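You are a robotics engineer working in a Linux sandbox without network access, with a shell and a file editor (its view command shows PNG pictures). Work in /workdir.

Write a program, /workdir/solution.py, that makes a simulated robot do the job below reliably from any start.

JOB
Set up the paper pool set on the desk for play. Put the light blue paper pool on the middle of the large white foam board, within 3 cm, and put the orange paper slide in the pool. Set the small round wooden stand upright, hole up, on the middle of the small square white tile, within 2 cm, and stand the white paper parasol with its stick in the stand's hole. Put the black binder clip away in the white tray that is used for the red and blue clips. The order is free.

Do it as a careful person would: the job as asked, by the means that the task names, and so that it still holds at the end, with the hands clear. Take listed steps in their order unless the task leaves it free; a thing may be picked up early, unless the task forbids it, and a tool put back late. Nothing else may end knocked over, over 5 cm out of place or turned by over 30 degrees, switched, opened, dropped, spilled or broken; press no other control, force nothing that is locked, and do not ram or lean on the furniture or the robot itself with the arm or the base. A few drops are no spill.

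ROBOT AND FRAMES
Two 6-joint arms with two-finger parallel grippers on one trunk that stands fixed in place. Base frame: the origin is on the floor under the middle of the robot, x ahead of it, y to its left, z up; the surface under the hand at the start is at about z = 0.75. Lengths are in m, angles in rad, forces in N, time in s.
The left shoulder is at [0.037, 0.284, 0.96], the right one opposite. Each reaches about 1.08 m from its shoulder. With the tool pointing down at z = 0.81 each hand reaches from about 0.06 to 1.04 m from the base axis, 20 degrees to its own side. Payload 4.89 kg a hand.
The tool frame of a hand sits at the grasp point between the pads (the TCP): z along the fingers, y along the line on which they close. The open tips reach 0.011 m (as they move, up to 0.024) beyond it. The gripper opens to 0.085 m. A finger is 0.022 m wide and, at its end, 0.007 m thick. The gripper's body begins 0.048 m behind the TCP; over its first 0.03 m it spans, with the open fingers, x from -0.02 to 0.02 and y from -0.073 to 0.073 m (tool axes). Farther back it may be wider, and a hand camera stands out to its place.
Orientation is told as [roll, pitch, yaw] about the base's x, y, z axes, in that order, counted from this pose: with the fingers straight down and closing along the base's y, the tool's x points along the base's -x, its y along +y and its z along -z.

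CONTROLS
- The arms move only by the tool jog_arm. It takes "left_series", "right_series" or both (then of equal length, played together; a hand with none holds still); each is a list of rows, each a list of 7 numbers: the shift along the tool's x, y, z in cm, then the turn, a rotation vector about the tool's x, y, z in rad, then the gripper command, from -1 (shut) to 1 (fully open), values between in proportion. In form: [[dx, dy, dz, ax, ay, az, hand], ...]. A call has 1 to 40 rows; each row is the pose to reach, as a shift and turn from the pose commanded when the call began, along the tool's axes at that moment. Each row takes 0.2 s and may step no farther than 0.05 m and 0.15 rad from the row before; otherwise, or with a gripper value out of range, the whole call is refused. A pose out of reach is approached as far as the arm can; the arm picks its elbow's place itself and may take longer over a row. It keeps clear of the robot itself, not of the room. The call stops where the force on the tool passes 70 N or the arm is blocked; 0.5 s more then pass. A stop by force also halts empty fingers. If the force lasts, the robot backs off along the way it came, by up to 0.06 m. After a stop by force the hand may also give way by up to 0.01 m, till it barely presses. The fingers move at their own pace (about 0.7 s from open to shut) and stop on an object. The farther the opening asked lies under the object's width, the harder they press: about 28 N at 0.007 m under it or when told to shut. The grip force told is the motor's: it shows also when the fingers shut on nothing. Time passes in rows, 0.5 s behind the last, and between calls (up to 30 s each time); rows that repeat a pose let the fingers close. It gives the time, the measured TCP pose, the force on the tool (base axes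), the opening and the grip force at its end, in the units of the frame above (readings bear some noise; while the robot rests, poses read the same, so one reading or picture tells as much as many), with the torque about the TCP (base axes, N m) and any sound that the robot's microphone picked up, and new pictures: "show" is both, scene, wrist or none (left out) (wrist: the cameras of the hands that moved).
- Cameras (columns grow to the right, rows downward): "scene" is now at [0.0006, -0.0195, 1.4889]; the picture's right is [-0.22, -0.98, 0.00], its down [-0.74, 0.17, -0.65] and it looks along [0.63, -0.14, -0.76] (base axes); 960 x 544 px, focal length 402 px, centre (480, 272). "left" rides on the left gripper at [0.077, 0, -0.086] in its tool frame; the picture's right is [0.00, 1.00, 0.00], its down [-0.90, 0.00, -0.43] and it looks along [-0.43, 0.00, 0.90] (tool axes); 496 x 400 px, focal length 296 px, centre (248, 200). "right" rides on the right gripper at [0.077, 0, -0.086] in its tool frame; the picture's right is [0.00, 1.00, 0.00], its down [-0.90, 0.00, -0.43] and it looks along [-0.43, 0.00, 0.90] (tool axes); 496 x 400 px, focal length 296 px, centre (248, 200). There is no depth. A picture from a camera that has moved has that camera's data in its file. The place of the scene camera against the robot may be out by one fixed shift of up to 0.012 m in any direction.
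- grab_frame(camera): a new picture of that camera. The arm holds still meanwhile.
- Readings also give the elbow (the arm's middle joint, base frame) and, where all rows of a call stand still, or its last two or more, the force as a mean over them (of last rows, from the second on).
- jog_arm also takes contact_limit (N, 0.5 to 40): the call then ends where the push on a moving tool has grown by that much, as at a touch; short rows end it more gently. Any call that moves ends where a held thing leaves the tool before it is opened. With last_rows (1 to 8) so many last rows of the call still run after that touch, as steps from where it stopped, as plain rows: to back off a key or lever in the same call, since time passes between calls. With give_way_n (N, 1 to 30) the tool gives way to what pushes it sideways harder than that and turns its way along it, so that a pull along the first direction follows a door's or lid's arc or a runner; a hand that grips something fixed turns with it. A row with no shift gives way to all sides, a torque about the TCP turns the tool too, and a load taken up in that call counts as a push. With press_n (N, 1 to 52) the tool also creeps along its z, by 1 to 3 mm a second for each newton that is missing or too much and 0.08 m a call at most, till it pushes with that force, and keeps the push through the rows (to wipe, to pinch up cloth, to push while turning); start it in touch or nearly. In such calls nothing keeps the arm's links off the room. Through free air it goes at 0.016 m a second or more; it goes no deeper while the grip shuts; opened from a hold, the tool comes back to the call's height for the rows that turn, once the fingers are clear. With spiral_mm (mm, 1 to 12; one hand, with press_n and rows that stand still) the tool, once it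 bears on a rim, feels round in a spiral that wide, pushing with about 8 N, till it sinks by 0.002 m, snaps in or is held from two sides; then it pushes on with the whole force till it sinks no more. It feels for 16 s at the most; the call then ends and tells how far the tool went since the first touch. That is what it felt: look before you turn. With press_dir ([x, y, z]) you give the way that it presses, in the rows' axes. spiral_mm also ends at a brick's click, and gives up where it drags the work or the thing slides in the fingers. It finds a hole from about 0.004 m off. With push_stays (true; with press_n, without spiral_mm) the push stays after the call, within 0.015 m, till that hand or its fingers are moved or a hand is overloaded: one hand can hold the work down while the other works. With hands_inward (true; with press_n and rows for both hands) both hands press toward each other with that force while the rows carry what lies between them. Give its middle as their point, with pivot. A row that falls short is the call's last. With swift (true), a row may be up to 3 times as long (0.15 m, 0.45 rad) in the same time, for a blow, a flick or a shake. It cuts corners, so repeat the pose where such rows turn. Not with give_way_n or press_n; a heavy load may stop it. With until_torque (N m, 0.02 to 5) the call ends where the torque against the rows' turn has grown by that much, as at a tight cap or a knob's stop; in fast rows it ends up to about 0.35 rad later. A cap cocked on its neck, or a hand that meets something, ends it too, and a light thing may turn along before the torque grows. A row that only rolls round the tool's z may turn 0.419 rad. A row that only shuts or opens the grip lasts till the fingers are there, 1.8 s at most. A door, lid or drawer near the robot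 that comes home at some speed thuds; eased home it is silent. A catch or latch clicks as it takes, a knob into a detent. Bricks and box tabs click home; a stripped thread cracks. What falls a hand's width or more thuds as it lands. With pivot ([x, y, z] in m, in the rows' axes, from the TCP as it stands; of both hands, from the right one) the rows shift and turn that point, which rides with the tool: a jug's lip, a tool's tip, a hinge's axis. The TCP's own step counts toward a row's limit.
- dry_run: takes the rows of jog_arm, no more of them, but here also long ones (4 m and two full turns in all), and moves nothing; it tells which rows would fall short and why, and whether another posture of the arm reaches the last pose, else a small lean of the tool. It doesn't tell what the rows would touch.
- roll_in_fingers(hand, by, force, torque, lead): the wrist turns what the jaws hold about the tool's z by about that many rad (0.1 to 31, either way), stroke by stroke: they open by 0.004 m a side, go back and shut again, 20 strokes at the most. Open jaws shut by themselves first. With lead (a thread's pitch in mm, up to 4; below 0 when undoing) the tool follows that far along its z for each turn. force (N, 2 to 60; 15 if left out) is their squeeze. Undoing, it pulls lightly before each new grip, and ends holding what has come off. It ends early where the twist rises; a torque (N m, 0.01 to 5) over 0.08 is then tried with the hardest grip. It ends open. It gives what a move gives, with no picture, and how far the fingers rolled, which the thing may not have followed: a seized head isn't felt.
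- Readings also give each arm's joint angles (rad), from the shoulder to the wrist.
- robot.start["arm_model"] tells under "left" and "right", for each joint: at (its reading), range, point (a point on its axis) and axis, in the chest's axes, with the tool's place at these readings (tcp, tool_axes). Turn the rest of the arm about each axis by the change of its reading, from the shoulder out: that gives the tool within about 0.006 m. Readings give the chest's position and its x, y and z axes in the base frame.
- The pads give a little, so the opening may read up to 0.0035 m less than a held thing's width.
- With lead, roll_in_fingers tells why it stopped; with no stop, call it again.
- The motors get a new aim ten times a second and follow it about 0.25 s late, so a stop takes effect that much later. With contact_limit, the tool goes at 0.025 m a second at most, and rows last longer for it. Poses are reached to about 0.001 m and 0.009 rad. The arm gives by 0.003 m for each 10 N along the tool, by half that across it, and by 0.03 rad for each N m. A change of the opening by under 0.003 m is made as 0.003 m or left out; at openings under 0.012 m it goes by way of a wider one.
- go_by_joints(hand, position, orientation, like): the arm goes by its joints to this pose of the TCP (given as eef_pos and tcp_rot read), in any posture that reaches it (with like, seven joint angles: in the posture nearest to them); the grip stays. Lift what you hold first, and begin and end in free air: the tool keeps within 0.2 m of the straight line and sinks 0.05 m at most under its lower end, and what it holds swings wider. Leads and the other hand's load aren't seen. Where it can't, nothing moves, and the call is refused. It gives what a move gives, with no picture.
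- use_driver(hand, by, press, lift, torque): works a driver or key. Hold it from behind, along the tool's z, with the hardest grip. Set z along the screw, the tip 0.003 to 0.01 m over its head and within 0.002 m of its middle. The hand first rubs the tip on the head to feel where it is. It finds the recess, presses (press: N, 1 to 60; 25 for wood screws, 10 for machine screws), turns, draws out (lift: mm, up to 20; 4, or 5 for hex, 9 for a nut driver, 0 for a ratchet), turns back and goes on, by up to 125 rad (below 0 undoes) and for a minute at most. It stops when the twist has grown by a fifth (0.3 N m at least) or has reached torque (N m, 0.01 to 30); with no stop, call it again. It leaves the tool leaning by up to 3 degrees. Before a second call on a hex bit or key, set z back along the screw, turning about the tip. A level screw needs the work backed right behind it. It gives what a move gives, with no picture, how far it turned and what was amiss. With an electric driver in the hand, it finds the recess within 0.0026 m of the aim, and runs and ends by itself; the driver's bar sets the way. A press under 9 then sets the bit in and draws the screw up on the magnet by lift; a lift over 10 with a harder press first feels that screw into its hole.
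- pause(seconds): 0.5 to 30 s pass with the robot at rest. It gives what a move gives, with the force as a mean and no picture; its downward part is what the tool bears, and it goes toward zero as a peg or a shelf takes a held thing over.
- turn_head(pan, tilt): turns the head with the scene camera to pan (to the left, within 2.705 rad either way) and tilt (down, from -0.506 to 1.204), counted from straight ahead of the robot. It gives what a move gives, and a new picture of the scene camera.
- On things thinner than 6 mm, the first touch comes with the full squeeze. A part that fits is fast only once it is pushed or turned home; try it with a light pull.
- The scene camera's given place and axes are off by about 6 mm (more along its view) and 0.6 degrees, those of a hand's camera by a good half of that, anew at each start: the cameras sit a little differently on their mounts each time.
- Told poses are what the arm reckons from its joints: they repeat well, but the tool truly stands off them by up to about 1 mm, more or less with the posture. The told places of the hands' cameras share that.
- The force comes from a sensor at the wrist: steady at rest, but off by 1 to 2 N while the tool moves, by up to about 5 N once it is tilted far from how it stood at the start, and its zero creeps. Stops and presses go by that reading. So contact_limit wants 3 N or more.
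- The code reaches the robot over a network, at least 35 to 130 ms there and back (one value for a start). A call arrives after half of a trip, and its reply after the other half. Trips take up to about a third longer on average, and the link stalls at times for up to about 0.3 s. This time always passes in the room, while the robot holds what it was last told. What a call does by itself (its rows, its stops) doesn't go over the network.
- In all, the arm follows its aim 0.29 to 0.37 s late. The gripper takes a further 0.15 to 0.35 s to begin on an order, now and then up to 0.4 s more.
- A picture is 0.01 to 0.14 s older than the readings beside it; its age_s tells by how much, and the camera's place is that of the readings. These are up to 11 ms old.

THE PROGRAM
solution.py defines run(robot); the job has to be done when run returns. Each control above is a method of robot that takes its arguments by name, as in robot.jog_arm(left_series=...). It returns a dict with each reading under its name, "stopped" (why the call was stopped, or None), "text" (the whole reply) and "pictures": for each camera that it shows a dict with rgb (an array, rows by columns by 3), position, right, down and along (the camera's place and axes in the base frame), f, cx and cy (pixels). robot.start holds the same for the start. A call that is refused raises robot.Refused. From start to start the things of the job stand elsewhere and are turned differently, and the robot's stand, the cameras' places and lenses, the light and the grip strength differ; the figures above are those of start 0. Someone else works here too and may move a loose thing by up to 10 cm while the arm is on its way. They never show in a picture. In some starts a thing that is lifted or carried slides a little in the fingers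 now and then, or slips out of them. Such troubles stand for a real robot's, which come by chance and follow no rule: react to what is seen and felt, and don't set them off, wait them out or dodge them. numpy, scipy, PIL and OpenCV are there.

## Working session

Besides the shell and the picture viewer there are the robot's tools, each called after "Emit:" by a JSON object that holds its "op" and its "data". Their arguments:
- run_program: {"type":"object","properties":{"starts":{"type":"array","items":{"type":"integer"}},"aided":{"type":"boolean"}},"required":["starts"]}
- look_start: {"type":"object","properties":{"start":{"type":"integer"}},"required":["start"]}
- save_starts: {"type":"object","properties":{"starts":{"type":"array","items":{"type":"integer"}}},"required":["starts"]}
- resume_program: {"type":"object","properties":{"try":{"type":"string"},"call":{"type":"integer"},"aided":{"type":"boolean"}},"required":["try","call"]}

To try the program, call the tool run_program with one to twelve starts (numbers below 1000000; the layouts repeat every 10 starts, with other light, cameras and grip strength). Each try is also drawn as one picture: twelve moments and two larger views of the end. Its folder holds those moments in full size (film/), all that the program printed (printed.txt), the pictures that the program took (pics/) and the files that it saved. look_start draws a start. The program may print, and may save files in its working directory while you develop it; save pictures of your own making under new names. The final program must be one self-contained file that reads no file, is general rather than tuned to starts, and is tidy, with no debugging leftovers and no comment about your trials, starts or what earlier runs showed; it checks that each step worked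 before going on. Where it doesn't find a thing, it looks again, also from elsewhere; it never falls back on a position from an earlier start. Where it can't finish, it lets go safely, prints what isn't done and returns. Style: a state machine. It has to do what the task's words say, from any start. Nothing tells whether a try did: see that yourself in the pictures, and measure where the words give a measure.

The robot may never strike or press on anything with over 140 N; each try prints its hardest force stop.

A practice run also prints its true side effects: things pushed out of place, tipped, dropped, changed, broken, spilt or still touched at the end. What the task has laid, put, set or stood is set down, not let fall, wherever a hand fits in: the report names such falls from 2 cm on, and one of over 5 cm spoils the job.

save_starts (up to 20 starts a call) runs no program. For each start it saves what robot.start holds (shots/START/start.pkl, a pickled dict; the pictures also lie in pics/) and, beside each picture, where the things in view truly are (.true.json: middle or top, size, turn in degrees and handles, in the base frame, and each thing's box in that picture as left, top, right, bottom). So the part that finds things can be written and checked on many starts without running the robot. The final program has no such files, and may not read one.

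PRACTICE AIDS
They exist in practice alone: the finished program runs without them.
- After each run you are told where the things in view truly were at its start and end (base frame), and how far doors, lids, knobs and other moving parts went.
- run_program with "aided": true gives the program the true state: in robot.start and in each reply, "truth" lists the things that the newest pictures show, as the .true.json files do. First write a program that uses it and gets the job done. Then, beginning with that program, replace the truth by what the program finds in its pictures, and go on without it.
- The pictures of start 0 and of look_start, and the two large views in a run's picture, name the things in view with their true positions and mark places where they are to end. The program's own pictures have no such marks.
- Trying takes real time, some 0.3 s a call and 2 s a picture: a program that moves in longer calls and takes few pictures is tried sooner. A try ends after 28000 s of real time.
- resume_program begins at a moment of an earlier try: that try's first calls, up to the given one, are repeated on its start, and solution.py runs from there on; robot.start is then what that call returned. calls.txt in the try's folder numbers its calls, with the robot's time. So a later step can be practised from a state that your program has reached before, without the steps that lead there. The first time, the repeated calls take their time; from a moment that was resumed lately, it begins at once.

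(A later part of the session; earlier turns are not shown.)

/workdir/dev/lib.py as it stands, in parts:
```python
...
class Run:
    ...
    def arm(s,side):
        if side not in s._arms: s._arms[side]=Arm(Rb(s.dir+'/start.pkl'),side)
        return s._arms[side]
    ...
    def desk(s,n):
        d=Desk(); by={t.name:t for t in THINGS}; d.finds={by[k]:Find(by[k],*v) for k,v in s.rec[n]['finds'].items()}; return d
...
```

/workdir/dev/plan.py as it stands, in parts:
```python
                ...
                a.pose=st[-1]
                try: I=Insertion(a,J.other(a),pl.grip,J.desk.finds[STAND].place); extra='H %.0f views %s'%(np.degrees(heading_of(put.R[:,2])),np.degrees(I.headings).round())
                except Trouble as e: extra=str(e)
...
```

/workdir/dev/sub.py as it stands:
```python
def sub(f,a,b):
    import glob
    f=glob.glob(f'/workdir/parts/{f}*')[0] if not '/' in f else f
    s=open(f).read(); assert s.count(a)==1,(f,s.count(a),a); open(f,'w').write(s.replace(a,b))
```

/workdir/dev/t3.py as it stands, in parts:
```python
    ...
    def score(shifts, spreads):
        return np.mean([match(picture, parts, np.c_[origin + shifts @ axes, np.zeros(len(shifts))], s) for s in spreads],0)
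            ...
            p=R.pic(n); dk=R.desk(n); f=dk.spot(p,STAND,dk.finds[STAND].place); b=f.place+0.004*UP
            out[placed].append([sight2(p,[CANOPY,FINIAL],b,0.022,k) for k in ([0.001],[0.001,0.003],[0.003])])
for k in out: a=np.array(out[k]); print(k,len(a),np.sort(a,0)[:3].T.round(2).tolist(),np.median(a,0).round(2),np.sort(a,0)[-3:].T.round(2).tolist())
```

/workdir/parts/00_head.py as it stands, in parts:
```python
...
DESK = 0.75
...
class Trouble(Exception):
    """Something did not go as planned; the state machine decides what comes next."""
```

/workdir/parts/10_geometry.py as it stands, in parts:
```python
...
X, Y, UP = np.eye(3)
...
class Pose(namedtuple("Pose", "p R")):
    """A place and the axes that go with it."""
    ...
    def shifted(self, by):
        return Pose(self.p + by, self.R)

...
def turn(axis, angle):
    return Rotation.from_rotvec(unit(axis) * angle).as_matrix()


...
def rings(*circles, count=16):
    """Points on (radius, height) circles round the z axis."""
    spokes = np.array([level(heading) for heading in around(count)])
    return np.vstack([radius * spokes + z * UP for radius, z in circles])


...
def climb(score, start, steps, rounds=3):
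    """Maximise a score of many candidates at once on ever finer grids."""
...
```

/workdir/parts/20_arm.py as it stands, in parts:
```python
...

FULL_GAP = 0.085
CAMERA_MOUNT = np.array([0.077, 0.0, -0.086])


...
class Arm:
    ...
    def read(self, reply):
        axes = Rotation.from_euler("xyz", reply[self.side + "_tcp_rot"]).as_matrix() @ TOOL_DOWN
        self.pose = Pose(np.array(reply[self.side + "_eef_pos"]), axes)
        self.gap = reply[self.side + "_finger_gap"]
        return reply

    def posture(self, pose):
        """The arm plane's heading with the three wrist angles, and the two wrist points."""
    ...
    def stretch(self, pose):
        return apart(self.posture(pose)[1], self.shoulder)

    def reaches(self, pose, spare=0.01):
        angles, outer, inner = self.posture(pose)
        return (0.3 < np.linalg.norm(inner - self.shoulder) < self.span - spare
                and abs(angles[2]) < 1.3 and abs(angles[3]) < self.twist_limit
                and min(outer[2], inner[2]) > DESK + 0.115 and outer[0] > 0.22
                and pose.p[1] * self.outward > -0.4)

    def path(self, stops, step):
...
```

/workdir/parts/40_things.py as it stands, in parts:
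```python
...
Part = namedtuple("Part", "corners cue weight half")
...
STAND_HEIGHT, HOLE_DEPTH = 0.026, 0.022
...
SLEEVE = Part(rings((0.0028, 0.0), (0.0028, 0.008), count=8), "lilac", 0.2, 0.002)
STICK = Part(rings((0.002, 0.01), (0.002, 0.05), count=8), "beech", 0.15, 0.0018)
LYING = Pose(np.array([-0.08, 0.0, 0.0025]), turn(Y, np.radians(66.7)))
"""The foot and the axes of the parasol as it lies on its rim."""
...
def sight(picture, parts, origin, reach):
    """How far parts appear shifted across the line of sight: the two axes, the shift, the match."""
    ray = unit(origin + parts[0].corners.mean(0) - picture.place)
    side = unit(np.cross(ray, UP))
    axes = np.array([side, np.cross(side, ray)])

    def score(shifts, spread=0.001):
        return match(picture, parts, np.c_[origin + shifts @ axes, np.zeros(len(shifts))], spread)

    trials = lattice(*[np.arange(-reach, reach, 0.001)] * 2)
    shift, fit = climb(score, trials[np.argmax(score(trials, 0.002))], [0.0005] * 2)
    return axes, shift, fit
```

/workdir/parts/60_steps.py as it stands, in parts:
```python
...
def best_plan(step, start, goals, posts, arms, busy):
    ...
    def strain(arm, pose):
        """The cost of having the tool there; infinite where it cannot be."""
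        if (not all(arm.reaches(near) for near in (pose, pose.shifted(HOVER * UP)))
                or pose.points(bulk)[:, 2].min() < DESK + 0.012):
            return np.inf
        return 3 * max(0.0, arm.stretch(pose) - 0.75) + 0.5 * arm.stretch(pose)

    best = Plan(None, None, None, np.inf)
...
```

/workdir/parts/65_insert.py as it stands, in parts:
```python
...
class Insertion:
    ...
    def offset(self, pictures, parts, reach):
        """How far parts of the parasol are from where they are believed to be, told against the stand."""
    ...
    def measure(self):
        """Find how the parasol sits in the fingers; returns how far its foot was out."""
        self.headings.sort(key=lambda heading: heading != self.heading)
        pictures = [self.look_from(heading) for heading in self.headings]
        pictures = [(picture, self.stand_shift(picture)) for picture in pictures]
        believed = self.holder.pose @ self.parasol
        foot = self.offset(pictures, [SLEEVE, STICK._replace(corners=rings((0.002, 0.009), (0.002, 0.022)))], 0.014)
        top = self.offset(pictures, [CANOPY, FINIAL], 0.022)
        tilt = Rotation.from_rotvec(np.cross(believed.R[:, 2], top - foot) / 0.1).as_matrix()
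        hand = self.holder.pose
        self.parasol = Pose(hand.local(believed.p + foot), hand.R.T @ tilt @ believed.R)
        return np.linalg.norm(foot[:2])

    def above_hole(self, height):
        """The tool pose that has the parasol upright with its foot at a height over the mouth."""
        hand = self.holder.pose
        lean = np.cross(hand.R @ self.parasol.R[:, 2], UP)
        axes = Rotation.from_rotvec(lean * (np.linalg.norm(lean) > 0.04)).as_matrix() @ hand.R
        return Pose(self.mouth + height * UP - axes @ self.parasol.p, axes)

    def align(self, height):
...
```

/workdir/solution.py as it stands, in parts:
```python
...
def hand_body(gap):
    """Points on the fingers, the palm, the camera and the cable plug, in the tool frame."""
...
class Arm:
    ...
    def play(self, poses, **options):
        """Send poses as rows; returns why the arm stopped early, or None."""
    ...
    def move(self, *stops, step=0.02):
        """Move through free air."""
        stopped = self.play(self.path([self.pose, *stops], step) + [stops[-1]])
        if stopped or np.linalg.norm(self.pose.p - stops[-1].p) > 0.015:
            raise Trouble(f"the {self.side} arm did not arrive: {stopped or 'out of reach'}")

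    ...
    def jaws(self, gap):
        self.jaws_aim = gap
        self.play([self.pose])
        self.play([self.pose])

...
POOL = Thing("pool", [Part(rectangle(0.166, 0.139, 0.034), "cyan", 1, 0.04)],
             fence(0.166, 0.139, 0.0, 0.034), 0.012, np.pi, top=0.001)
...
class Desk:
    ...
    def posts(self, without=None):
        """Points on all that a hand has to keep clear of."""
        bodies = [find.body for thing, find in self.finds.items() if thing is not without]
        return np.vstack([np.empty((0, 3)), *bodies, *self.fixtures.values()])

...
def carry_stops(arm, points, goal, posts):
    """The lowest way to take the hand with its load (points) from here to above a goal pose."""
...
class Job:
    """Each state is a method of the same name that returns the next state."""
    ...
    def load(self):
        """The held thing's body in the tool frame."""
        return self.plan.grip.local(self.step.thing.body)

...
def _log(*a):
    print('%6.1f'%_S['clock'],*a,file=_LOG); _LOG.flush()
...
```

```bash
cd /workdir; python3 - <<'E'
exec(open('dev/sub.py').read())
sub('40','''    shift, fit = climb(score, trials[np.argmax(score(trials, 0.002))], [0.0005] * 2)
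    return axes, shift, fit''','''    shift, _ = climb(score, trials[np.argmax(score(trials, 0.002))], [0.0005] * 2)
    return axes, shift, score(shift[None], 0.0025)[0]''')
sub('20','''        angles, outer, inner = self.posture(pose)
        return (0.3 < np.linalg.norm(inner - self.shoulder) < self.span - spare
                and abs(angles[2]) < 1.3 and abs(angles[3]) < self.twist_limit
                and min(outer[2], inner[2]) > DESK + 0.115 and outer[0] > 0.22
                and pose.p[1] * self.outward > -0.4)
''','''        (_, pitch, swing, twist), outer, inner = self.posture(pose)
        underside = min(outer[2], inner[2] - 0.055 * max(0.0, np.sin(pitch))) - WRIST_RADIUS
        return (0.3 < np.linalg.norm(inner - self.shoulder) < self.span - spare
                and abs(swing) < 1.3 and abs(twist) < self.twist_limit
                and underside > DESK + 0.055 and outer[0] > 0.22 and pose.p[1] * self.outward > -0.4)
''')
sub('20','''FULL_GAP = 0.085
''','''FULL_GAP = 0.085
WRIST_RADIUS = 0.045
''')
sub('60','''        return 3 * max(0.0, arm.stretch(pose) - 0.75) + 0.5 * arm.stretch(pose)
''','''        stretch, wrist_height = arm.stretch(pose), arm.posture(pose)[2][2] - DESK
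        return 0.5 * stretch + 3 * max(0.0, stretch - 0.75) + 15 * max(0.0, 0.18 - wrist_height)
''')
sub('65','''        """The tool pose that has the parasol upright with its foot at a height over the mouth."""
        hand = self.holder.pose
        lean = np.cross(hand.R @ self.parasol.R[:, 2], UP)
        axes = Rotation.from_rotvec(lean * (np.linalg.norm(lean) > 0.04)).as_matrix() @ hand.R
        return Pose(self.mouth + height * UP - axes @ self.parasol.p, axes)
''','''        """The tool pose that has the parasol's foot at a height over the mouth.

        The parasol is set as upright as the wrist's room above the desk allows.
        """
        hand = self.holder.pose
        lean = np.cross(hand.R @ self.parasol.R[:, 2], UP)
        angle = np.linalg.norm(lean)
        for left in (0.0 if angle > 0.04 else angle, 0.04, 0.08):
            axes = turn(lean, max(0.0, angle - left)) @ hand.R
            pose = Pose(self.mouth + height * UP - axes @ self.parasol.p, axes)
            if self.holder.reaches(pose.shifted(-(height + HOLE_DEPTH) * UP)):
                return pose
        raise Trouble("the parasol sits too far askew in the fingers")
''')
sub('65','''        foot = self.offset(pictures, [SLEEVE, STICK._replace(corners=rings((0.002, 0.009), (0.002, 0.022)))], 0.014)
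''','''        foot = self.offset(pictures, [SLEEVE, STICK_END], 0.014)
''')
sub('40','''LYING = Pose(''','''STICK_END = Part(rings((0.002, 0.009), (0.002, 0.022)), "beech", 0.15, 0.0018)
LYING = Pose(''')
E
sed -i 's/for k in (\[0.001\],\[0.001,0.003\],\[0.003\])\])/for k in ([0.001],)]+[sight(p,[CANOPY,FINIAL],b,0.022)[2]])/' dev/t3.py; python3 dev/t3.py
sed -i "s/extra='H %.0f views %s'%(np.degrees(heading_of(put.R\[:,2\])),np.degrees(I.headings).round())/extra='H %.0f views %s'%(np.degrees(heading_of(put.R[:,2])),np.degrees(I.headings).round())+' outer %s inner %s sw %.2f'%(a.posture(put)[1].round(2),a.posture(put)[2].round(2),a.posture(put)[0][2])/" dev/plan.py; python3 dev/plan.py 2>/dev/null| grep -E "parasol|FAIL" | cut -c14-
```

```text
0 15 [[0.07, 0.07, 0.08], [0.04, 0.06, 0.06]] [0.16 0.18] [[0.19, 0.21, 0.21], [0.24, 0.25, 0.25]]
1 26 [[0.36, 0.37, 0.39], [0.5, 0.52, 0.53]] [0.52 0.72] [[0.69, 0.69, 0.69], [0.77, 0.91, 0.91]]
right cost 2.08 lean  4 twist -2.86>-1.11 clr  93  26 lift 0.022 bend 0.00 bad 0 t 0.0 0.1  H 80 views [-85.  -4.] outer [ 0.72 -0.51  0.91] inner [ 0.59 -0.6   0.95] sw 1.20
right cost 1.93 lean  4 twist -2.73>-0.97 clr 113  26 lift 0.020 bend 0.00 bad 0 t 0.0 0.2  H 90 views [-85.  -4.] outer [ 0.67 -0.42  0.91] inner [ 0.55 -0.53  0.96] sw 1.17
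right cost 2.42 lean  4 twist -2.86>-0.79 clr 234  26 lift 0.020 bend 0.00 bad 0 t 0.1 0.2  H 100 views [-94. -14.] outer [ 0.48 -0.34  0.91] inner [ 0.39 -0.47  0.97] sw 1.11
right cost 1.94 lean  4 twist -2.80>-1.29 clr 110  26 lift 0.020 bend 0.00 bad 0 t 0.0 0.1  H 90 views [-80.  -0.] outer [ 0.68 -0.35  0.91] inner [ 0.57 -0.47  0.93] sw 1.22
right cost 2.43 lean  4 twist -2.79>-1.24 clr 242  26 lift 0.020 bend 0.00 bad 0 t 0.0 0.1  H 90 views [-90.  -9.] outer [ 0.49 -0.33  0.91] inner [ 0.39 -0.46  0.94] sw 1.22
right cost 2.15 lean  4 twist -2.73>-0.98 clr  65  26 lift 0.022 bend 0.00 bad 0 t 0.0 0.1  H 90 views [-81.  -1.] outer [ 0.77 -0.44  0.91] inner [ 0.66 -0.55  0.96] sw 1.17
right cost 1.93 lean  4 twist -2.80>-1.34 clr 149  26 lift 0.020 bend 0.00 bad 0 t 0.0 0.2  H 70 views [-95. -15.] outer [ 0.59 -0.51  0.91] inner [ 0.44 -0.59  0.93] sw 1.23
right cost 2.09 lean  4 twist -2.73>-1.23 clr 107  26 lift 0.020 bend 0.00 bad 0 t 0.0 0.1  H 90 views [-78.   2.] outer [ 0.75 -0.37  0.91] inner [ 0.64 -0.49  0.94] sw 1.22
right cost 1.93 lean  4 twist -2.86>-1.30 clr 216  26 lift 0.020 bend 0.00 bad 0 t 0.0 0.2  H 70 views [-92. -12.] outer [ 0.51 -0.48  0.91] inner [ 0.37 -0.56  0.93] sw 1.22
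right cost 2.05 lean  4 twist -2.73>-1.10 clr 179  26 lift 0.020 bend 0.00 bad 0 t 0.1 0.2  H 80 views [-88.  -8.] outer [ 0.61 -0.47  0.91] inner [ 0.48 -0.57  0.95] sw 1.20
```

```bash
cd /workdir; cat dev/build.sh; python3 - <<'E'
exec(open('dev/sub.py').read())
sub('65','''        angle = np.linalg.norm(lean)
        for left in (0.0 if angle > 0.04 else angle, 0.04, 0.08):
            axes = turn(lean, max(0.0, angle - left)) @ hand.R
''','''        angle = np.linalg.norm(lean)
        for left in (0.0, 0.04, 0.08):
            axes = turn(lean, angle - left) @ hand.R if angle > max(left, 0.04) else hand.R
''')
E
cat > dev/drop.py <<'E'

# ================= dev: let each thing go once in mid-carry =================
_dropped=set(); _carry0=Job.carry_to
def _carry(self,pose):
    th=self.step.thing
    if th in _dropped or th is POOL: return _carry0(self,pose)
    _dropped.add(th); rng=np.random.default_rng(int(abs(self.arm.pose.p[0])*1e5))
    arm=self.arm; points=np.vstack([hand_body(arm.gap),self.load()])
    stops=carry_stops(arm,points,pose,self.desk.posts(without=th)); arm.move(stops[0],step=0.015)
    path=arm.path([arm.pose,*stops[1:]],0.025); f=rng.uniform(0.15,0.95); k=max(1,int(f*len(path)))
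    arm.play(path[:k]); arm.jaws(self.step.opening+0.004); _log('  DROP',th.name,'at %.2f'%f,arm.pose.p.round(3))
    raise Trouble('test drop')
Job.carry_to=_carry
Job.MAX_TRIES=3
E
dev/build.sh dev; cat dev/drop.py >> solution.py; python3 -c "import solution"; rm -f log.txt
```

```text
#!/bin/bash
cd /workdir; cat parts/[0-7]*.py > solution.py; [ "$1" = dev ] && cat dev/spy.py >> solution.py; python -m py_compile solution.py && wc -l solution.py
1350 solution.py
```

Emit:
{"op": "run_program", "data": {"starts": [2000,2001,2002,2004,2007,2008], "aided": true}}

```text
start 2000: the program ran to its end; ended at 401 s after 219 calls; force stops 0; side effects: none; picture: runs/009_start2000/film.png
truly, at the start (base frame, m): binder clip middle [0.661, 0.042, 0.758], turned 125.0 degrees; clip tray middle [0.477, -0.334, 0.761], turned -154.0 degrees; paper pool middle [0.817, 0.244, 0.767], turned 122.0 degrees; foam base board top [0.53, 0.15, 0.755], turned -90.0 degrees; paper slide middle [0.756, 0.063, 0.761], its own corners [[0.7, 0.108, 0.758], [0.685, 0.073, 0.758], [0.794, 0.032, 0.75], [0.805, 0.057, 0.75]], 75% lying open; wooden parasol stand middle [0.711, -0.094, 0.763], turned 110.0 degrees; drip tile middle [0.759, -0.267, 0.753], turned -70.0 degrees; paper parasol middle [0.862, -0.126, 0.774], turned -75.0 degrees; parasol stand hole top [0.711, -0.094, 0.754], turned 110.0 degrees; paper swim ring middle [0.685, -0.315, 0.75], its own corners [[0.674, -0.304, 0.75], [0.674, -0.326, 0.75], [0.696, -0.326, 0.75], [0.696, -0.304, 0.75]], 100% lying open; paper swim ring middle [0.68, -0.385, 0.75], its own corners [[0.669, -0.374, 0.75], [0.669, -0.396, 0.75], [0.691, -0.396, 0.75], [0.691, -0.375, 0.75]], 100% lying open; hot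 glue rod middle [0.897, -0.502, 0.868], slid to 0.0 (shut 0.0, open 0.045); red binder clip jaw middle [0.528, -0.308, 0.762], turned to -0.0 degrees (shut 0.0, open 38.0); binder clip middle [0.526, -0.309, 0.762], turned -140.0 degrees; foam base board middle [0.53, 0.15, 0.752], turned -90.0 degrees; paper swim ring middle [0.793, -0.102, 0.75], its own corners [[0.782, -0.091, 0.75], [0.782, -0.113, 0.75], [0.804, -0.113, 0.75], [0.804, -0.091, 0.75]], 100% lying open
truly, at the end (base frame, m): binder clip middle [0.491, -0.328, 0.762], turned -155.0 degrees; clip tray middle [0.477, -0.334, 0.761], turned -154.0 degrees; paper pool middle [0.532, 0.152, 0.772], turned 90.0 degrees; foam base board top [0.53, 0.15, 0.755], turned -90.0 degrees; paper slide middle [0.515, 0.146, 0.767], its own corners [[0.533, 0.215, 0.764], [0.494, 0.215, 0.764], [0.502, 0.099, 0.756], [0.53, 0.099, 0.756]], 70% lying open; wooden parasol stand middle [0.758, -0.271, 0.769], turned 101.0 degrees; drip tile middle [0.759, -0.267, 0.753], turned -70.0 degrees; paper parasol middle [0.756, -0.272, 0.817], turned 2.0 degrees; parasol stand hole top [0.758, -0.271, 0.76], turned 101.0 degrees; blue binder clip jaw middle [0.457, -0.346, 0.762], turned to -0.0 degrees (shut 0.0, open 38.0); binder clip middle [0.455, -0.346, 0.762], turned -175.0 degrees; black binder clip jaw middle [0.493, -0.327, 0.762], turned to -0.0 degrees (shut 0.0, open 38.0); craft paper sheet middle [0.765, 0.655, 0.75], its own corners [[0.658, 0.725, 0.751], [0.663, 0.577, 0.75], [0.873, 0.585, 0.75], [0.867, 0.732, 0.75]], 100% lying open; binder clip middle [0.526, -0.309, 0.762], turned -140.0 degrees; red binder clip jaw middle [0.528, -0.308, 0.762], turned to -0.0 degrees (shut 0.0, open 38.0);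 paper swim ring middle [0.68, -0.385, 0.75], its own corners [[0.669, -0.374, 0.75], [0.669, -0.396, 0.75], [0.691, -0.396, 0.75], [0.691, -0.375, 0.75]], 100% lying open
truly, parts that move: hot glue rod slides from 0 (shut) to 45 (open) mm: 0 at the start, 0 to 0 on the way, 0 at the end; red binder clip jaw turns from 0 (shut) to 38 (open) degrees: -0 at the start, -0 to -0 on the way, -0 at the end; blue binder clip jaw turns from 0 (shut) to 38 (open) degrees: -0 at the start, -0 to -0 on the way, -0 at the end; red binder clip upper wire turns from 0 (shut) to 160 (open) degrees: -0 at the start, -0 to -0 on the way, -0 at the end; blue binder clip upper wire turns from 0 (shut) to 160 (open) degrees: -0 at the start, -0 to -0 on the way, -0 at the end; red binder clip lower wire turns from 0 (shut) to 160 (open) degrees: -0 at the start, -0 to -0 on the way, -0 at the end; black binder clip jaw turns from 0 (shut) to 38 (open) degrees: -0 at the start, -0 to -0 on the way, -0 at the end; black binder clip upper wire turns from 0 (shut) to 160 (open) degrees: -0 at the start, -0 to -0 on the way, -0 at the end
CARRY: test drop
CARRY: test drop
CARRY: test drop
CARRY: test drop
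done: put the pool on the middle of the board
done: put the slide in the pool
done: put the black clip in the tray
done: set the stand upright on the middle of the tile
done: stand the parasol in the stand's hole

start 2001: the program ran to its end; ended at 365 s after 194 calls; force stops 0; side effects: none; picture: runs/009_start2001/film.png
truly, at the start (base frame, m): binder clip middle [0.751, 0.109, 0.758], turned -130.0 degrees; clip tray middle [0.417, -0.365, 0.761], turned 91.0 degrees; paper pool middle [0.911, 0.143, 0.767], turned -6.0 degrees; foam base board top [0.53, 0.05, 0.755], turned -90.0 degrees; paper slide middle [0.756, -0.037, 0.761], its own corners [[0.7, 0.008, 0.758], [0.685, -0.027, 0.758], [0.794, -0.068, 0.75], [0.805, -0.043, 0.75]], 75% lying open; wooden parasol stand middle [0.73, -0.306, 0.763], turned -106.0 degrees; drip tile middle [0.666, -0.174, 0.753], turned 39.0 degrees; paper parasol middle [0.862, -0.226, 0.774], turned -75.0 degrees; parasol stand hole top [0.73, -0.306, 0.754], turned -106.0 degrees; paper swim ring middle [0.685, -0.415, 0.75], its own corners [[0.674, -0.404, 0.75], [0.674, -0.426, 0.75], [0.696, -0.426, 0.75], [0.696, -0.404, 0.75]], 100% lying open; foam base board middle [0.53, 0.05, 0.752], turned -90.0 degrees; paper swim ring middle [0.68, -0.485, 0.75], its own corners [[0.669, -0.474, 0.75], [0.669, -0.496, 0.75], [0.691, -0.496, 0.75], [0.691, -0.475, 0.75]], 100% lying open; black binder clip jaw middle [0.752, 0.11, 0.758], turned to -0.0 degrees (shut 0.0, open 38.0); hot glue rod middle [0.897, -0.602, 0.868], slid to 0.0 (shut 0.0, open 0.045); paper swim ring middle [0.793, -0.202, 0.75], its own corners [[0.782, -0.191, 0.75], [0.782, -0.213, 0.75], [0.804, -0.213, 0.75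], [0.804, -0.191, 0.75]], 100% lying open; red binder clip jaw middle [0.42, -0.422, 0.762], turned to -0.0 degrees (shut 0.0, open 38.0)
truly, at the end (base frame, m): binder clip middle [0.413, -0.374, 0.758], turned -118.0 degrees; clip tray middle [0.417, -0.365, 0.761], turned 91.0 degrees; paper pool middle [0.527, 0.049, 0.772], turned -90.0 degrees; foam base board top [0.53, 0.05, 0.755], turned -90.0 degrees; paper slide middle [0.511, 0.046, 0.767], its own corners [[0.53, 0.115, 0.764], [0.491, 0.115, 0.764], [0.497, -0.001, 0.756], [0.525, -0.001, 0.756]], 78% lying open; wooden parasol stand middle [0.662, -0.178, 0.769], turned -115.0 degrees; drip tile middle [0.666, -0.174, 0.753], turned 39.0 degrees; paper parasol middle [0.753, -0.108, 0.796], turned -4.0 degrees; parasol stand hole top [0.662, -0.178, 0.76], turned -115.0 degrees; red binder clip jaw middle [0.42, -0.422, 0.762], turned to -0.0 degrees (shut 0.0, open 38.0); red binder clip upper wire middle [0.417, -0.414, 0.77], turned to -0.0 degrees (shut 0.0, open 160.0); binder clip middle [0.419, -0.42, 0.762], turned 105.0 degrees; red binder clip lower wire middle [0.416, -0.408, 0.755], turned to -0.0 degrees (shut 0.0, open 160.0); black binder clip lower wire middle [0.411, -0.378, 0.771], turned to -0.0 degrees (shut 0.0, open 160.0); black binder clip upper wire middle [0.408, -0.384, 0.755], turned to -0.0 degrees (shut 0.0, open 160.0); black binder clip jaw middle [0.413, -0.373, 0.756], turned to -0.0 degrees (shut 0.0, open 38.0)
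truly, parts that move: black binder clip jaw turns from 0 (shut) to 38 (open) degrees: -0 at the start, -0 to -0 on the way, -0 at the end; hot glue rod slides from 0 (shut) to 45 (open) mm: 0 at the start, 0 to 0 on the way, 0 at the end; red binder clip jaw turns from 0 (shut) to 38 (open) degrees: -0 at the start, -0 to -0 on the way, -0 at the end; blue binder clip jaw turns from 0 (shut) to 38 (open) degrees: -0 at the start, -0 to -0 on the way, -0 at the end; blue binder clip upper wire turns from 0 (shut) to 160 (open) degrees: -0 at the start, -0 to -0 on the way, -0 at the end; blue binder clip lower wire turns from 0 (shut) to 160 (open) degrees: -0 at the start, -0 to -0 on the way, -0 at the end; red binder clip upper wire turns from 0 (shut) to 160 (open) degrees: -0 at the start, -0 to -0 on the way, -0 at the end; red binder clip lower wire turns from 0 (shut) to 160 (open) degrees: -0 at the start, -0 to -0 on the way, -0 at the end
CARRY: test drop
CARRY: test drop
CARRY: test drop
PICK: the stand is no longer where it was seen
CARRY: test drop
done: put the pool on the middle of the board
done: put the slide in the pool
done: put the black clip in the tray
done: set the stand upright on the middle of the tile
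done: stand the parasol in the stand's hole

start 2002: the program ran to its end; ended at 495 s after 257 calls; force stops 0; side effects: none; picture: runs/009_start2002/film.png
truly, at the start (base frame, m): binder clip middle [0.681, 0.189, 0.758], turned -104.0 degrees; clip tray middle [0.539, -0.328, 0.761], turned -3.0 degrees; paper pool middle [0.91, 0.256, 0.767], turned 33.0 degrees; foam base board top [0.53, 0.15, 0.755], turned -90.0 degrees; paper slide middle [0.756, 0.063, 0.761], its own corners [[0.7, 0.108, 0.758], [0.685, 0.073, 0.758], [0.794, 0.032, 0.75], [0.805, 0.057, 0.75]], 75% lying open; wooden parasol stand middle [0.733, -0.017, 0.763], turned -70.0 degrees; drip tile middle [0.438, -0.103, 0.753], turned -35.0 degrees; paper parasol middle [0.862, -0.126, 0.774], turned -75.0 degrees; parasol stand hole top [0.733, -0.017, 0.754], turned -70.0 degrees; red binder clip upper wire middle [0.49, -0.325, 0.77], turned to -0.0 degrees (shut 0.0, open 160.0); blue binder clip upper wire middle [0.57, -0.331, 0.77], turned to -0.0 degrees (shut 0.0, open 160.0); red binder clip jaw middle [0.482, -0.326, 0.762], turned to -0.0 degrees (shut 0.0, open 38.0); blue binder clip jaw middle [0.562, -0.327, 0.762], turned to -0.0 degrees (shut 0.0, open 38.0); binder clip middle [0.484, -0.326, 0.762], turned 11.0 degrees; red binder clip lower wire middle [0.496, -0.324, 0.755], turned to -0.0 degrees (shut 0.0, open 160.0); foam base board middle [0.53, 0.15, 0.752], turned -90.0 degrees
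truly, at the end (base frame, m): binder clip middle [0.527, -0.326, 0.757], turned 11.0 degrees; clip tray middle [0.539, -0.328, 0.761], turned -3.0 degrees; paper pool middle [0.535, 0.151, 0.772], turned 90.0 degrees; foam base board top [0.53, 0.15, 0.755], turned -90.0 degrees; paper slide middle [0.517, 0.145, 0.767], its own corners [[0.536, 0.214, 0.764], [0.498, 0.214, 0.764], [0.504, 0.098, 0.756], [0.532, 0.098, 0.756]], 68% lying open; wooden parasol stand middle [0.437, -0.102, 0.769], turned -67.0 degrees; drip tile middle [0.438, -0.103, 0.753], turned -35.0 degrees; paper parasol middle [0.566, -0.075, 0.793], turned -10.0 degrees; parasol stand hole top [0.437, -0.102, 0.76], turned -67.0 degrees; red binder clip upper wire middle [0.49, -0.325, 0.77], turned to -0.0 degrees (shut 0.0, open 160.0); red binder clip jaw middle [0.482, -0.326, 0.762], turned to -0.0 degrees (shut 0.0, open 38.0); binder clip middle [0.484, -0.326, 0.762], turned 11.0 degrees; black binder clip lower wire middle [0.531, -0.325, 0.77], turned to -0.0 degrees (shut 0.0, open 160.0); craft paper sheet middle [0.765, 0.655, 0.75], its own corners [[0.658, 0.725, 0.751], [0.663, 0.577, 0.75], [0.873, 0.585, 0.75], [0.867, 0.732, 0.75]], 100% lying open; blue binder clip upper wire middle [0.57, -0.331, 0.77], turned to -0.0 degrees (shut 0.0, open 160.0); black binder clip jaw middle [0.525, -0.326, 0.756], turned to -0.0 degrees (shut 0.0, open 38.0)
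truly, parts that move: red binder clip upper wire turns from 0 (shut) to 160 (open) degrees: -0 at the start, -0 to -0 on the way, -0 at the end; blue binder clip upper wire turns from 0 (shut) to 160 (open) degrees: -0 at the start, -0 to -0 on the way, -0 at the end; red binder clip jaw turns from 0 (shut) to 38 (open) degrees: -0 at the start, -0 to -0 on the way, -0 at the end; blue binder clip jaw turns from 0 (shut) to 38 (open) degrees: -0 at the start, -0 to -0 on the way, -0 at the end; red binder clip lower wire turns from 0 (shut) to 160 (open) degrees: -0 at the start, -0 to -0 on the way, -0 at the end; black binder clip upper wire turns from 0 (shut) to 160 (open) degrees: -0 at the start, -0 to -0 on the way, -0 at the end; black binder clip jaw turns from 0 (shut) to 38 (open) degrees: -0 at the start, -0 to -0 on the way, -0 at the end; black binder clip lower wire turns from 0 (shut) to 160 (open) degrees: -0 at the start, -0 to 0.1 on the way, -0 at the end
CARRY: test drop
CARRY: test drop
CARRY: test drop
CARRY: test drop
PICK: row 1 steps farther than a row can; nothing moved
PICK: the parasol was not found
done: put the pool on the middle of the board
done: put the slide in the pool
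done: put the black clip in the tray
done: set the stand upright on the middle of the tile
NOT done: stand the parasol in the stand's hole

start 2004: the program ran to its end; ended at 493 s after 272 calls; force stops 0; side effects: none; picture: runs/009_start2004/film.png
truly, at the start (base frame, m): binder clip middle [0.879, 0.051, 0.758], turned -147.0 degrees; clip tray middle [0.538, -0.283, 0.761], turned -22.0 degrees; paper pool middle [0.802, 0.209, 0.767], turned -23.0 degrees; foam base board top [0.58, 0.1, 0.755], turned -90.0 degrees; paper slide middle [0.806, 0.013, 0.761], its own corners [[0.75, 0.058, 0.758], [0.735, 0.023, 0.758], [0.844, -0.018, 0.75], [0.855, 0.007, 0.75]], 75% lying open; wooden parasol stand middle [0.734, -0.057, 0.763], turned 96.0 degrees; drip tile middle [0.495, -0.089, 0.753], turned -86.0 degrees; paper parasol middle [0.912, -0.176, 0.774], turned -75.0 degrees; parasol stand hole top [0.734, -0.057, 0.754], turned 96.0 degrees; blue binder clip upper wire middle [0.567, -0.295, 0.77], turned to -0.0 degrees (shut 0.0, open 160.0); blue binder clip jaw middle [0.56, -0.29, 0.762], turned to -0.0 degrees (shut 0.0, open 38.0); binder clip middle [0.562, -0.291, 0.762], turned -43.0 degrees; blue binder clip lower wire middle [0.571, -0.299, 0.755], turned to -0.0 degrees (shut 0.0, open 160.0); foam base board middle [0.58, 0.1, 0.752], turned -90.0 degrees; red binder clip jaw middle [0.484, -0.263, 0.762], turned to -0.0 degrees (shut 0.0, open 38.0); paper swim ring middle [0.735, -0.365, 0.75], its own corners [[0.724, -0.354, 0.75], [0.724, -0.376, 0.75], [0.746, -0.376, 0.75], [0.746, -0.354, 0.75]], 100% lying open
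truly, at the end (base frame, m): binder clip middle [0.519, -0.276, 0.77], turned -157.0 degrees; clip tray middle [0.559, -0.298, 0.761], turned 7.0 degrees; paper pool middle [0.578, 0.099, 0.772], turned -92.0 degrees; foam base board top [0.581, 0.1, 0.755], turned -90.0 degrees; paper slide middle [0.557, 0.097, 0.767], its own corners [[0.579, 0.165, 0.764], [0.541, 0.167, 0.764], [0.54, 0.05, 0.756], [0.568, 0.049, 0.756]], 73% lying open; wooden parasol stand middle [0.493, -0.087, 0.769], turned 91.0 degrees; drip tile middle [0.495, -0.089, 0.753], turned -86.0 degrees; paper parasol middle [0.75, -0.144, 0.775], turned -49.0 degrees; parasol stand hole top [0.493, -0.087, 0.76], turned 91.0 degrees; red binder clip jaw middle [0.501, -0.314, 0.762], turned to -0.0 degrees (shut 0.0, open 38.0); red binder clip upper wire middle [0.508, -0.309, 0.77], turned to -0.0 degrees (shut 0.0, open 160.0); binder clip middle [0.503, -0.313, 0.762], turned 34.0 degrees; paper swim ring middle [0.73, -0.435, 0.75], its own corners [[0.719, -0.424, 0.75], [0.719, -0.446, 0.75], [0.741, -0.446, 0.75], [0.741, -0.425, 0.75]], 100% lying open; blue binder clip upper wire middle [0.593, -0.298, 0.77], turned to -0.0 degrees (shut 0.0, open 160.0); black binder clip lower wire middle [0.505, -0.274, 0.77], turned to 0.0 degrees (shut 0.0, open 160.0); black binder clip jaw middle [0.521, -0.275, 0.77], turned to -0.0 degrees (shut 0.0, open 38.0)
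truly, parts that move: blue binder clip upper wire turns from 0 (shut) to 160 (open) degrees: -0 at the start, -0 to -0 on the way, -0 at the end; blue binder clip jaw turns from 0 (shut) to 38 (open) degrees: -0 at the start, -0 to -0 on the way, -0 at the end; blue binder clip lower wire turns from 0 (shut) to 160 (open) degrees: -0 at the start, -0 to -0 on the way, -0 at the end; red binder clip jaw turns from 0 (shut) to 38 (open) degrees: -0 at the start, -0 to -0 on the way, -0 at the end; red binder clip upper wire turns from 0 (shut) to 160 (open) degrees: -0 at the start, -0 to -0 on the way, -0 at the end; red binder clip lower wire turns from 0 (shut) to 160 (open) degrees: -0 at the start, -0 to -0 on the way, -0 at the end; black binder clip upper wire turns from 0 (shut) to 160 (open) degrees: -0 at the start, -0 to -0 on the way, 0 at the end; black binder clip lower wire turns from 0 (shut) to 160 (open) degrees: -0 at the start, -0 to -0 on the way, 0 at the end
CARRY: test drop
CARRY: test drop
PICK: the jaws did not take the black clip
PICK: the black clip was not found
CARRY: test drop
CARRY: test drop
INSERT: the other camera cannot get a view of the hole
INSERT: the other camera cannot get a view of the hole
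done: put the pool on the middle of the board
done: put the slide in the pool
NOT done: put the black clip in the tray
done: set the stand upright on the middle of the tile
NOT done: stand the parasol in the stand's hole

start 2007: the program ran to its end; ended at 504 s after 270 calls; force stops 0; side effects: none; picture: runs/009_start2007/film.png
truly, at the start (base frame, m): binder clip middle [0.781, -0.252, 0.758], turned -170.0 degrees; clip tray middle [0.558, -0.388, 0.761], turned 51.0 degrees; paper pool middle [0.846, 0.147, 0.767], turned -125.0 degrees; foam base board top [0.58, 0.05, 0.755], turned -90.0 degrees; paper slide middle [0.806, -0.037, 0.761], its own corners [[0.75, 0.008, 0.758], [0.735, -0.027, 0.758], [0.844, -0.068, 0.75], [0.855, -0.043, 0.75]], 75% lying open; wooden parasol stand middle [0.754, -0.333, 0.763], turned -161.0 degrees; drip tile middle [0.751, -0.121, 0.753], turned 166.0 degrees; paper parasol middle [0.912, -0.226, 0.774], turned -75.0 degrees; parasol stand hole top [0.754, -0.333, 0.754], turned -161.0 degrees; red binder clip upper wire middle [0.527, -0.425, 0.77], turned to -0.0 degrees (shut 0.0, open 160.0); blue binder clip upper wire middle [0.578, -0.364, 0.77], turned to -0.0 degrees (shut 0.0, open 160.0); foam base board middle [0.58, 0.05, 0.752], turned -90.0 degrees; blue binder clip jaw middle [0.571, -0.369, 0.762], turned to -0.0 degrees (shut 0.0, open 38.0); red binder clip jaw middle [0.523, -0.433, 0.762], turned to -0.0 degrees (shut 0.0, open 38.0); binder clip middle [0.524, -0.431, 0.762], turned 65.0 degrees; red binder clip lower wire middle [0.529, -0.42, 0.755], turned to -0.0 degrees (shut 0.0, open 160.0)
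truly, at the end (base frame, m): binder clip middle [0.62, -0.315, 0.766], turned 52.0 degrees; clip tray middle [0.558, -0.388, 0.761], turned 51.0 degrees; paper pool middle [0.578, 0.048, 0.772], turned -92.0 degrees; foam base board top [0.581, 0.05, 0.755], turned -90.0 degrees; paper slide middle [0.595, 0.043, 0.767], its own corners [[0.617, 0.111, 0.764], [0.578, 0.113, 0.764], [0.579, -0.004, 0.756], [0.607, -0.005, 0.756]], 74% lying open; wooden parasol stand middle [0.749, -0.123, 0.769], turned -160.0 degrees; drip tile middle [0.751, -0.121, 0.753], turned 166.0 degrees; paper parasol middle [0.743, -0.118, 0.816], turned -27.0 degrees; parasol stand hole top [0.749, -0.123, 0.76], turned -160.0 degrees; red binder clip jaw middle [0.523, -0.433, 0.762], turned to -0.0 degrees (shut 0.0, open 38.0); red binder clip upper wire middle [0.527, -0.425, 0.77], turned to -0.0 degrees (shut 0.0, open 160.0); binder clip middle [0.524, -0.431, 0.762], turned 65.0 degrees; blue binder clip jaw middle [0.571, -0.369, 0.762], turned to -0.0 degrees (shut 0.0, open 38.0); blue binder clip upper wire middle [0.578, -0.364, 0.77], turned to -0.0 degrees (shut 0.0, open 160.0); binder clip middle [0.573, -0.368, 0.762], turned 30.0 degrees; paper swim ring middle [0.73, -0.485, 0.75], its own corners [[0.719, -0.474, 0.75], [0.719, -0.496, 0.75], [0.741, -0.496, 0.75], [0.741, -0.474, 0.75]], 100% lying open
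truly, parts that move: red binder clip upper wire turns from 0 (shut) to 160 (open) degrees: -0 at the start, -0 to -0 on the way, -0 at the end; blue binder clip upper wire turns from 0 (shut) to 160 (open) degrees: -0 at the start, -0 to -0 on the way, -0 at the end; blue binder clip jaw turns from 0 (shut) to 38 (open) degrees: -0 at the start, -0 to -0 on the way, -0 at the end; red binder clip jaw turns from 0 (shut) to 38 (open) degrees: -0 at the start, -0 to -0 on the way, -0 at the end; red binder clip lower wire turns from 0 (shut) to 160 (open) degrees: -0 at the start, -0 to -0 on the way, -0 at the end; black binder clip jaw turns from 0 (shut) to 38 (open) degrees: -0 at the start, -0 to -0 on the way, -0 at the end; blue binder clip lower wire turns from 0 (shut) to 160 (open) degrees: -0 at the start, -0 to -0 on the way, -0 at the end; black binder clip upper wire turns from 0 (shut) to 160 (open) degrees: -0 at the start, -0 to -0 on the way, 0 at the end
CARRY: test drop
CARRY: test drop
PICK: the black clip was not found
PICK: the black clip was not found
CARRY: test drop
CARRY: test drop
done: put the pool on the middle of the board
done: put the slide in the pool
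NOT done: put the black clip in the tray
done: set the stand upright on the middle of the tile
done: stand the parasol in the stand's hole

start 2008: the program ran to its end; ended at 826 s after 402 calls; force stops 0; side effects: parasol stand tipped; picture: runs/009_start2008/film.png
truly, at the start (base frame, m): clip tray middle [0.464, -0.14, 0.761], turned -76.0 degrees; paper pool middle [0.812, 0.278, 0.767], turned 92.0 degrees; foam base board top [0.53, 0.15, 0.755], turned -90.0 degrees; paper slide middle [0.756, 0.063, 0.761], its own corners [[0.7, 0.108, 0.758], [0.685, 0.073, 0.758], [0.794, 0.032, 0.75], [0.805, 0.057, 0.75]], 75% lying open; wooden parasol stand middle [0.651, -0.16, 0.763], turned 92.0 degrees; drip tile middle [0.594, -0.254, 0.753], turned -172.0 degrees; paper parasol middle [0.862, -0.126, 0.774], turned -75.0 degrees; parasol stand hole top [0.651, -0.16, 0.754], turned 92.0 degrees; blue binder clip upper wire middle [0.471, -0.171, 0.77], turned to -0.0 degrees (shut 0.0, open 160.0); blue binder clip jaw middle [0.472, -0.162, 0.762], turned to -0.0 degrees (shut 0.0, open 38.0); binder clip middle [0.472, -0.164, 0.762], turned -97.0 degrees; blue binder clip lower wire middle [0.47, -0.176, 0.755], turned to -0.0 degrees (shut 0.0, open 160.0); red binder clip upper wire middle [0.453, -0.093, 0.77], turned to -0.0 degrees (shut 0.0, open 160.0); foam base board middle [0.53, 0.15, 0.752], turned -90.0 degrees; red binder clip jaw middle [0.449, -0.085, 0.762], turned to -0.0 degrees (shut 0.0, open 38.0); red binder clip lower wire middle [0.455, -0.098, 0.755], turned to -0.0 degrees (shut 0.0, open 160.0)
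truly, at the end (base frame, m): clip tray middle [0.464, -0.14, 0.761], turned -76.0 degrees; paper pool middle [0.535, 0.149, 0.772], turned 90.0 degrees; foam base board top [0.53, 0.15, 0.755], turned -90.0 degrees; paper slide middle [0.514, 0.145, 0.767], its own corners [[0.543, 0.211, 0.764], [0.505, 0.216, 0.764], [0.493, 0.1, 0.756], [0.521, 0.096, 0.756]], 73% lying open; wooden parasol stand middle [0.643, -0.182, 0.765], turned -156.0 degrees; drip tile middle [0.594, -0.254, 0.753], turned -172.0 degrees; paper parasol middle [0.862, -0.126, 0.774], turned -75.0 degrees; parasol stand hole top [0.639, -0.189, 0.769], turned -156.0 degrees; craft paper sheet middle [0.765, 0.655, 0.75], its own corners [[0.658, 0.725, 0.751], [0.663, 0.577, 0.75], [0.873, 0.585, 0.75], [0.867, 0.732, 0.75]], 100% lying open; paper swim ring middle [0.68, -0.385, 0.75], its own corners [[0.669, -0.374, 0.75], [0.669, -0.396, 0.75], [0.691, -0.396, 0.75], [0.691, -0.375, 0.75]], 100% lying open; craft paper sheet middle [0.762, 0.485, 0.75], its own corners [[0.661, 0.564, 0.75], [0.653, 0.416, 0.75], [0.863, 0.405, 0.75], [0.871, 0.553, 0.75]], 100% lying open
truly, parts that move: blue binder clip upper wire turns from 0 (shut) to 160 (open) degrees: -0 at the start, -0 to -0 on the way, -0 at the end; blue binder clip jaw turns from 0 (shut) to 38 (open) degrees: -0 at the start, -0 to -0 on the way, -0 at the end; blue binder clip lower wire turns from 0 (shut) to 160 (open) degrees: -0 at the start, -0 to -0 on the way, -0 at the end; red binder clip upper wire turns from 0 (shut) to 160 (open) degrees: -0 at the start, -0 to -0 on the way, -0 at the end; red binder clip jaw turns from 0 (shut) to 38 (open) degrees: -0 at the start, -0 to -0 on the way, -0 at the end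; red binder clip lower wire turns from 0 (shut) to 160 (open) degrees: -0 at the start, -0 to -0 on the way, -0 at the end; black binder clip upper wire turns from 0 (shut) to 160 (open) degrees: -0 at the start, -0 to -0 on the way, -0 at the end; black binder clip jaw turns from 0 (shut) to 38 (open) degrees: -0 at the start, -0 to -0 on the way, -0 at the end
CARRY: test drop
CARRY: test drop
PICK: the fingers met something on the way to the black clip
PICK: the fingers met something on the way to the black clip
CARRY: test drop
PICK: the stand was not found
PICK: the stand was not found
INSPECT: the stand was not found
INSPECT: the stand was not found
INSPECT: the stand was not found
INSPECT: the stand was not found
done: put the pool on the middle of the board
done: put the slide in the pool
NOT done: put the black clip in the tray
NOT done: set the stand upright on the middle of the tile
NOT done: stand the parasol in the stand's hole
```

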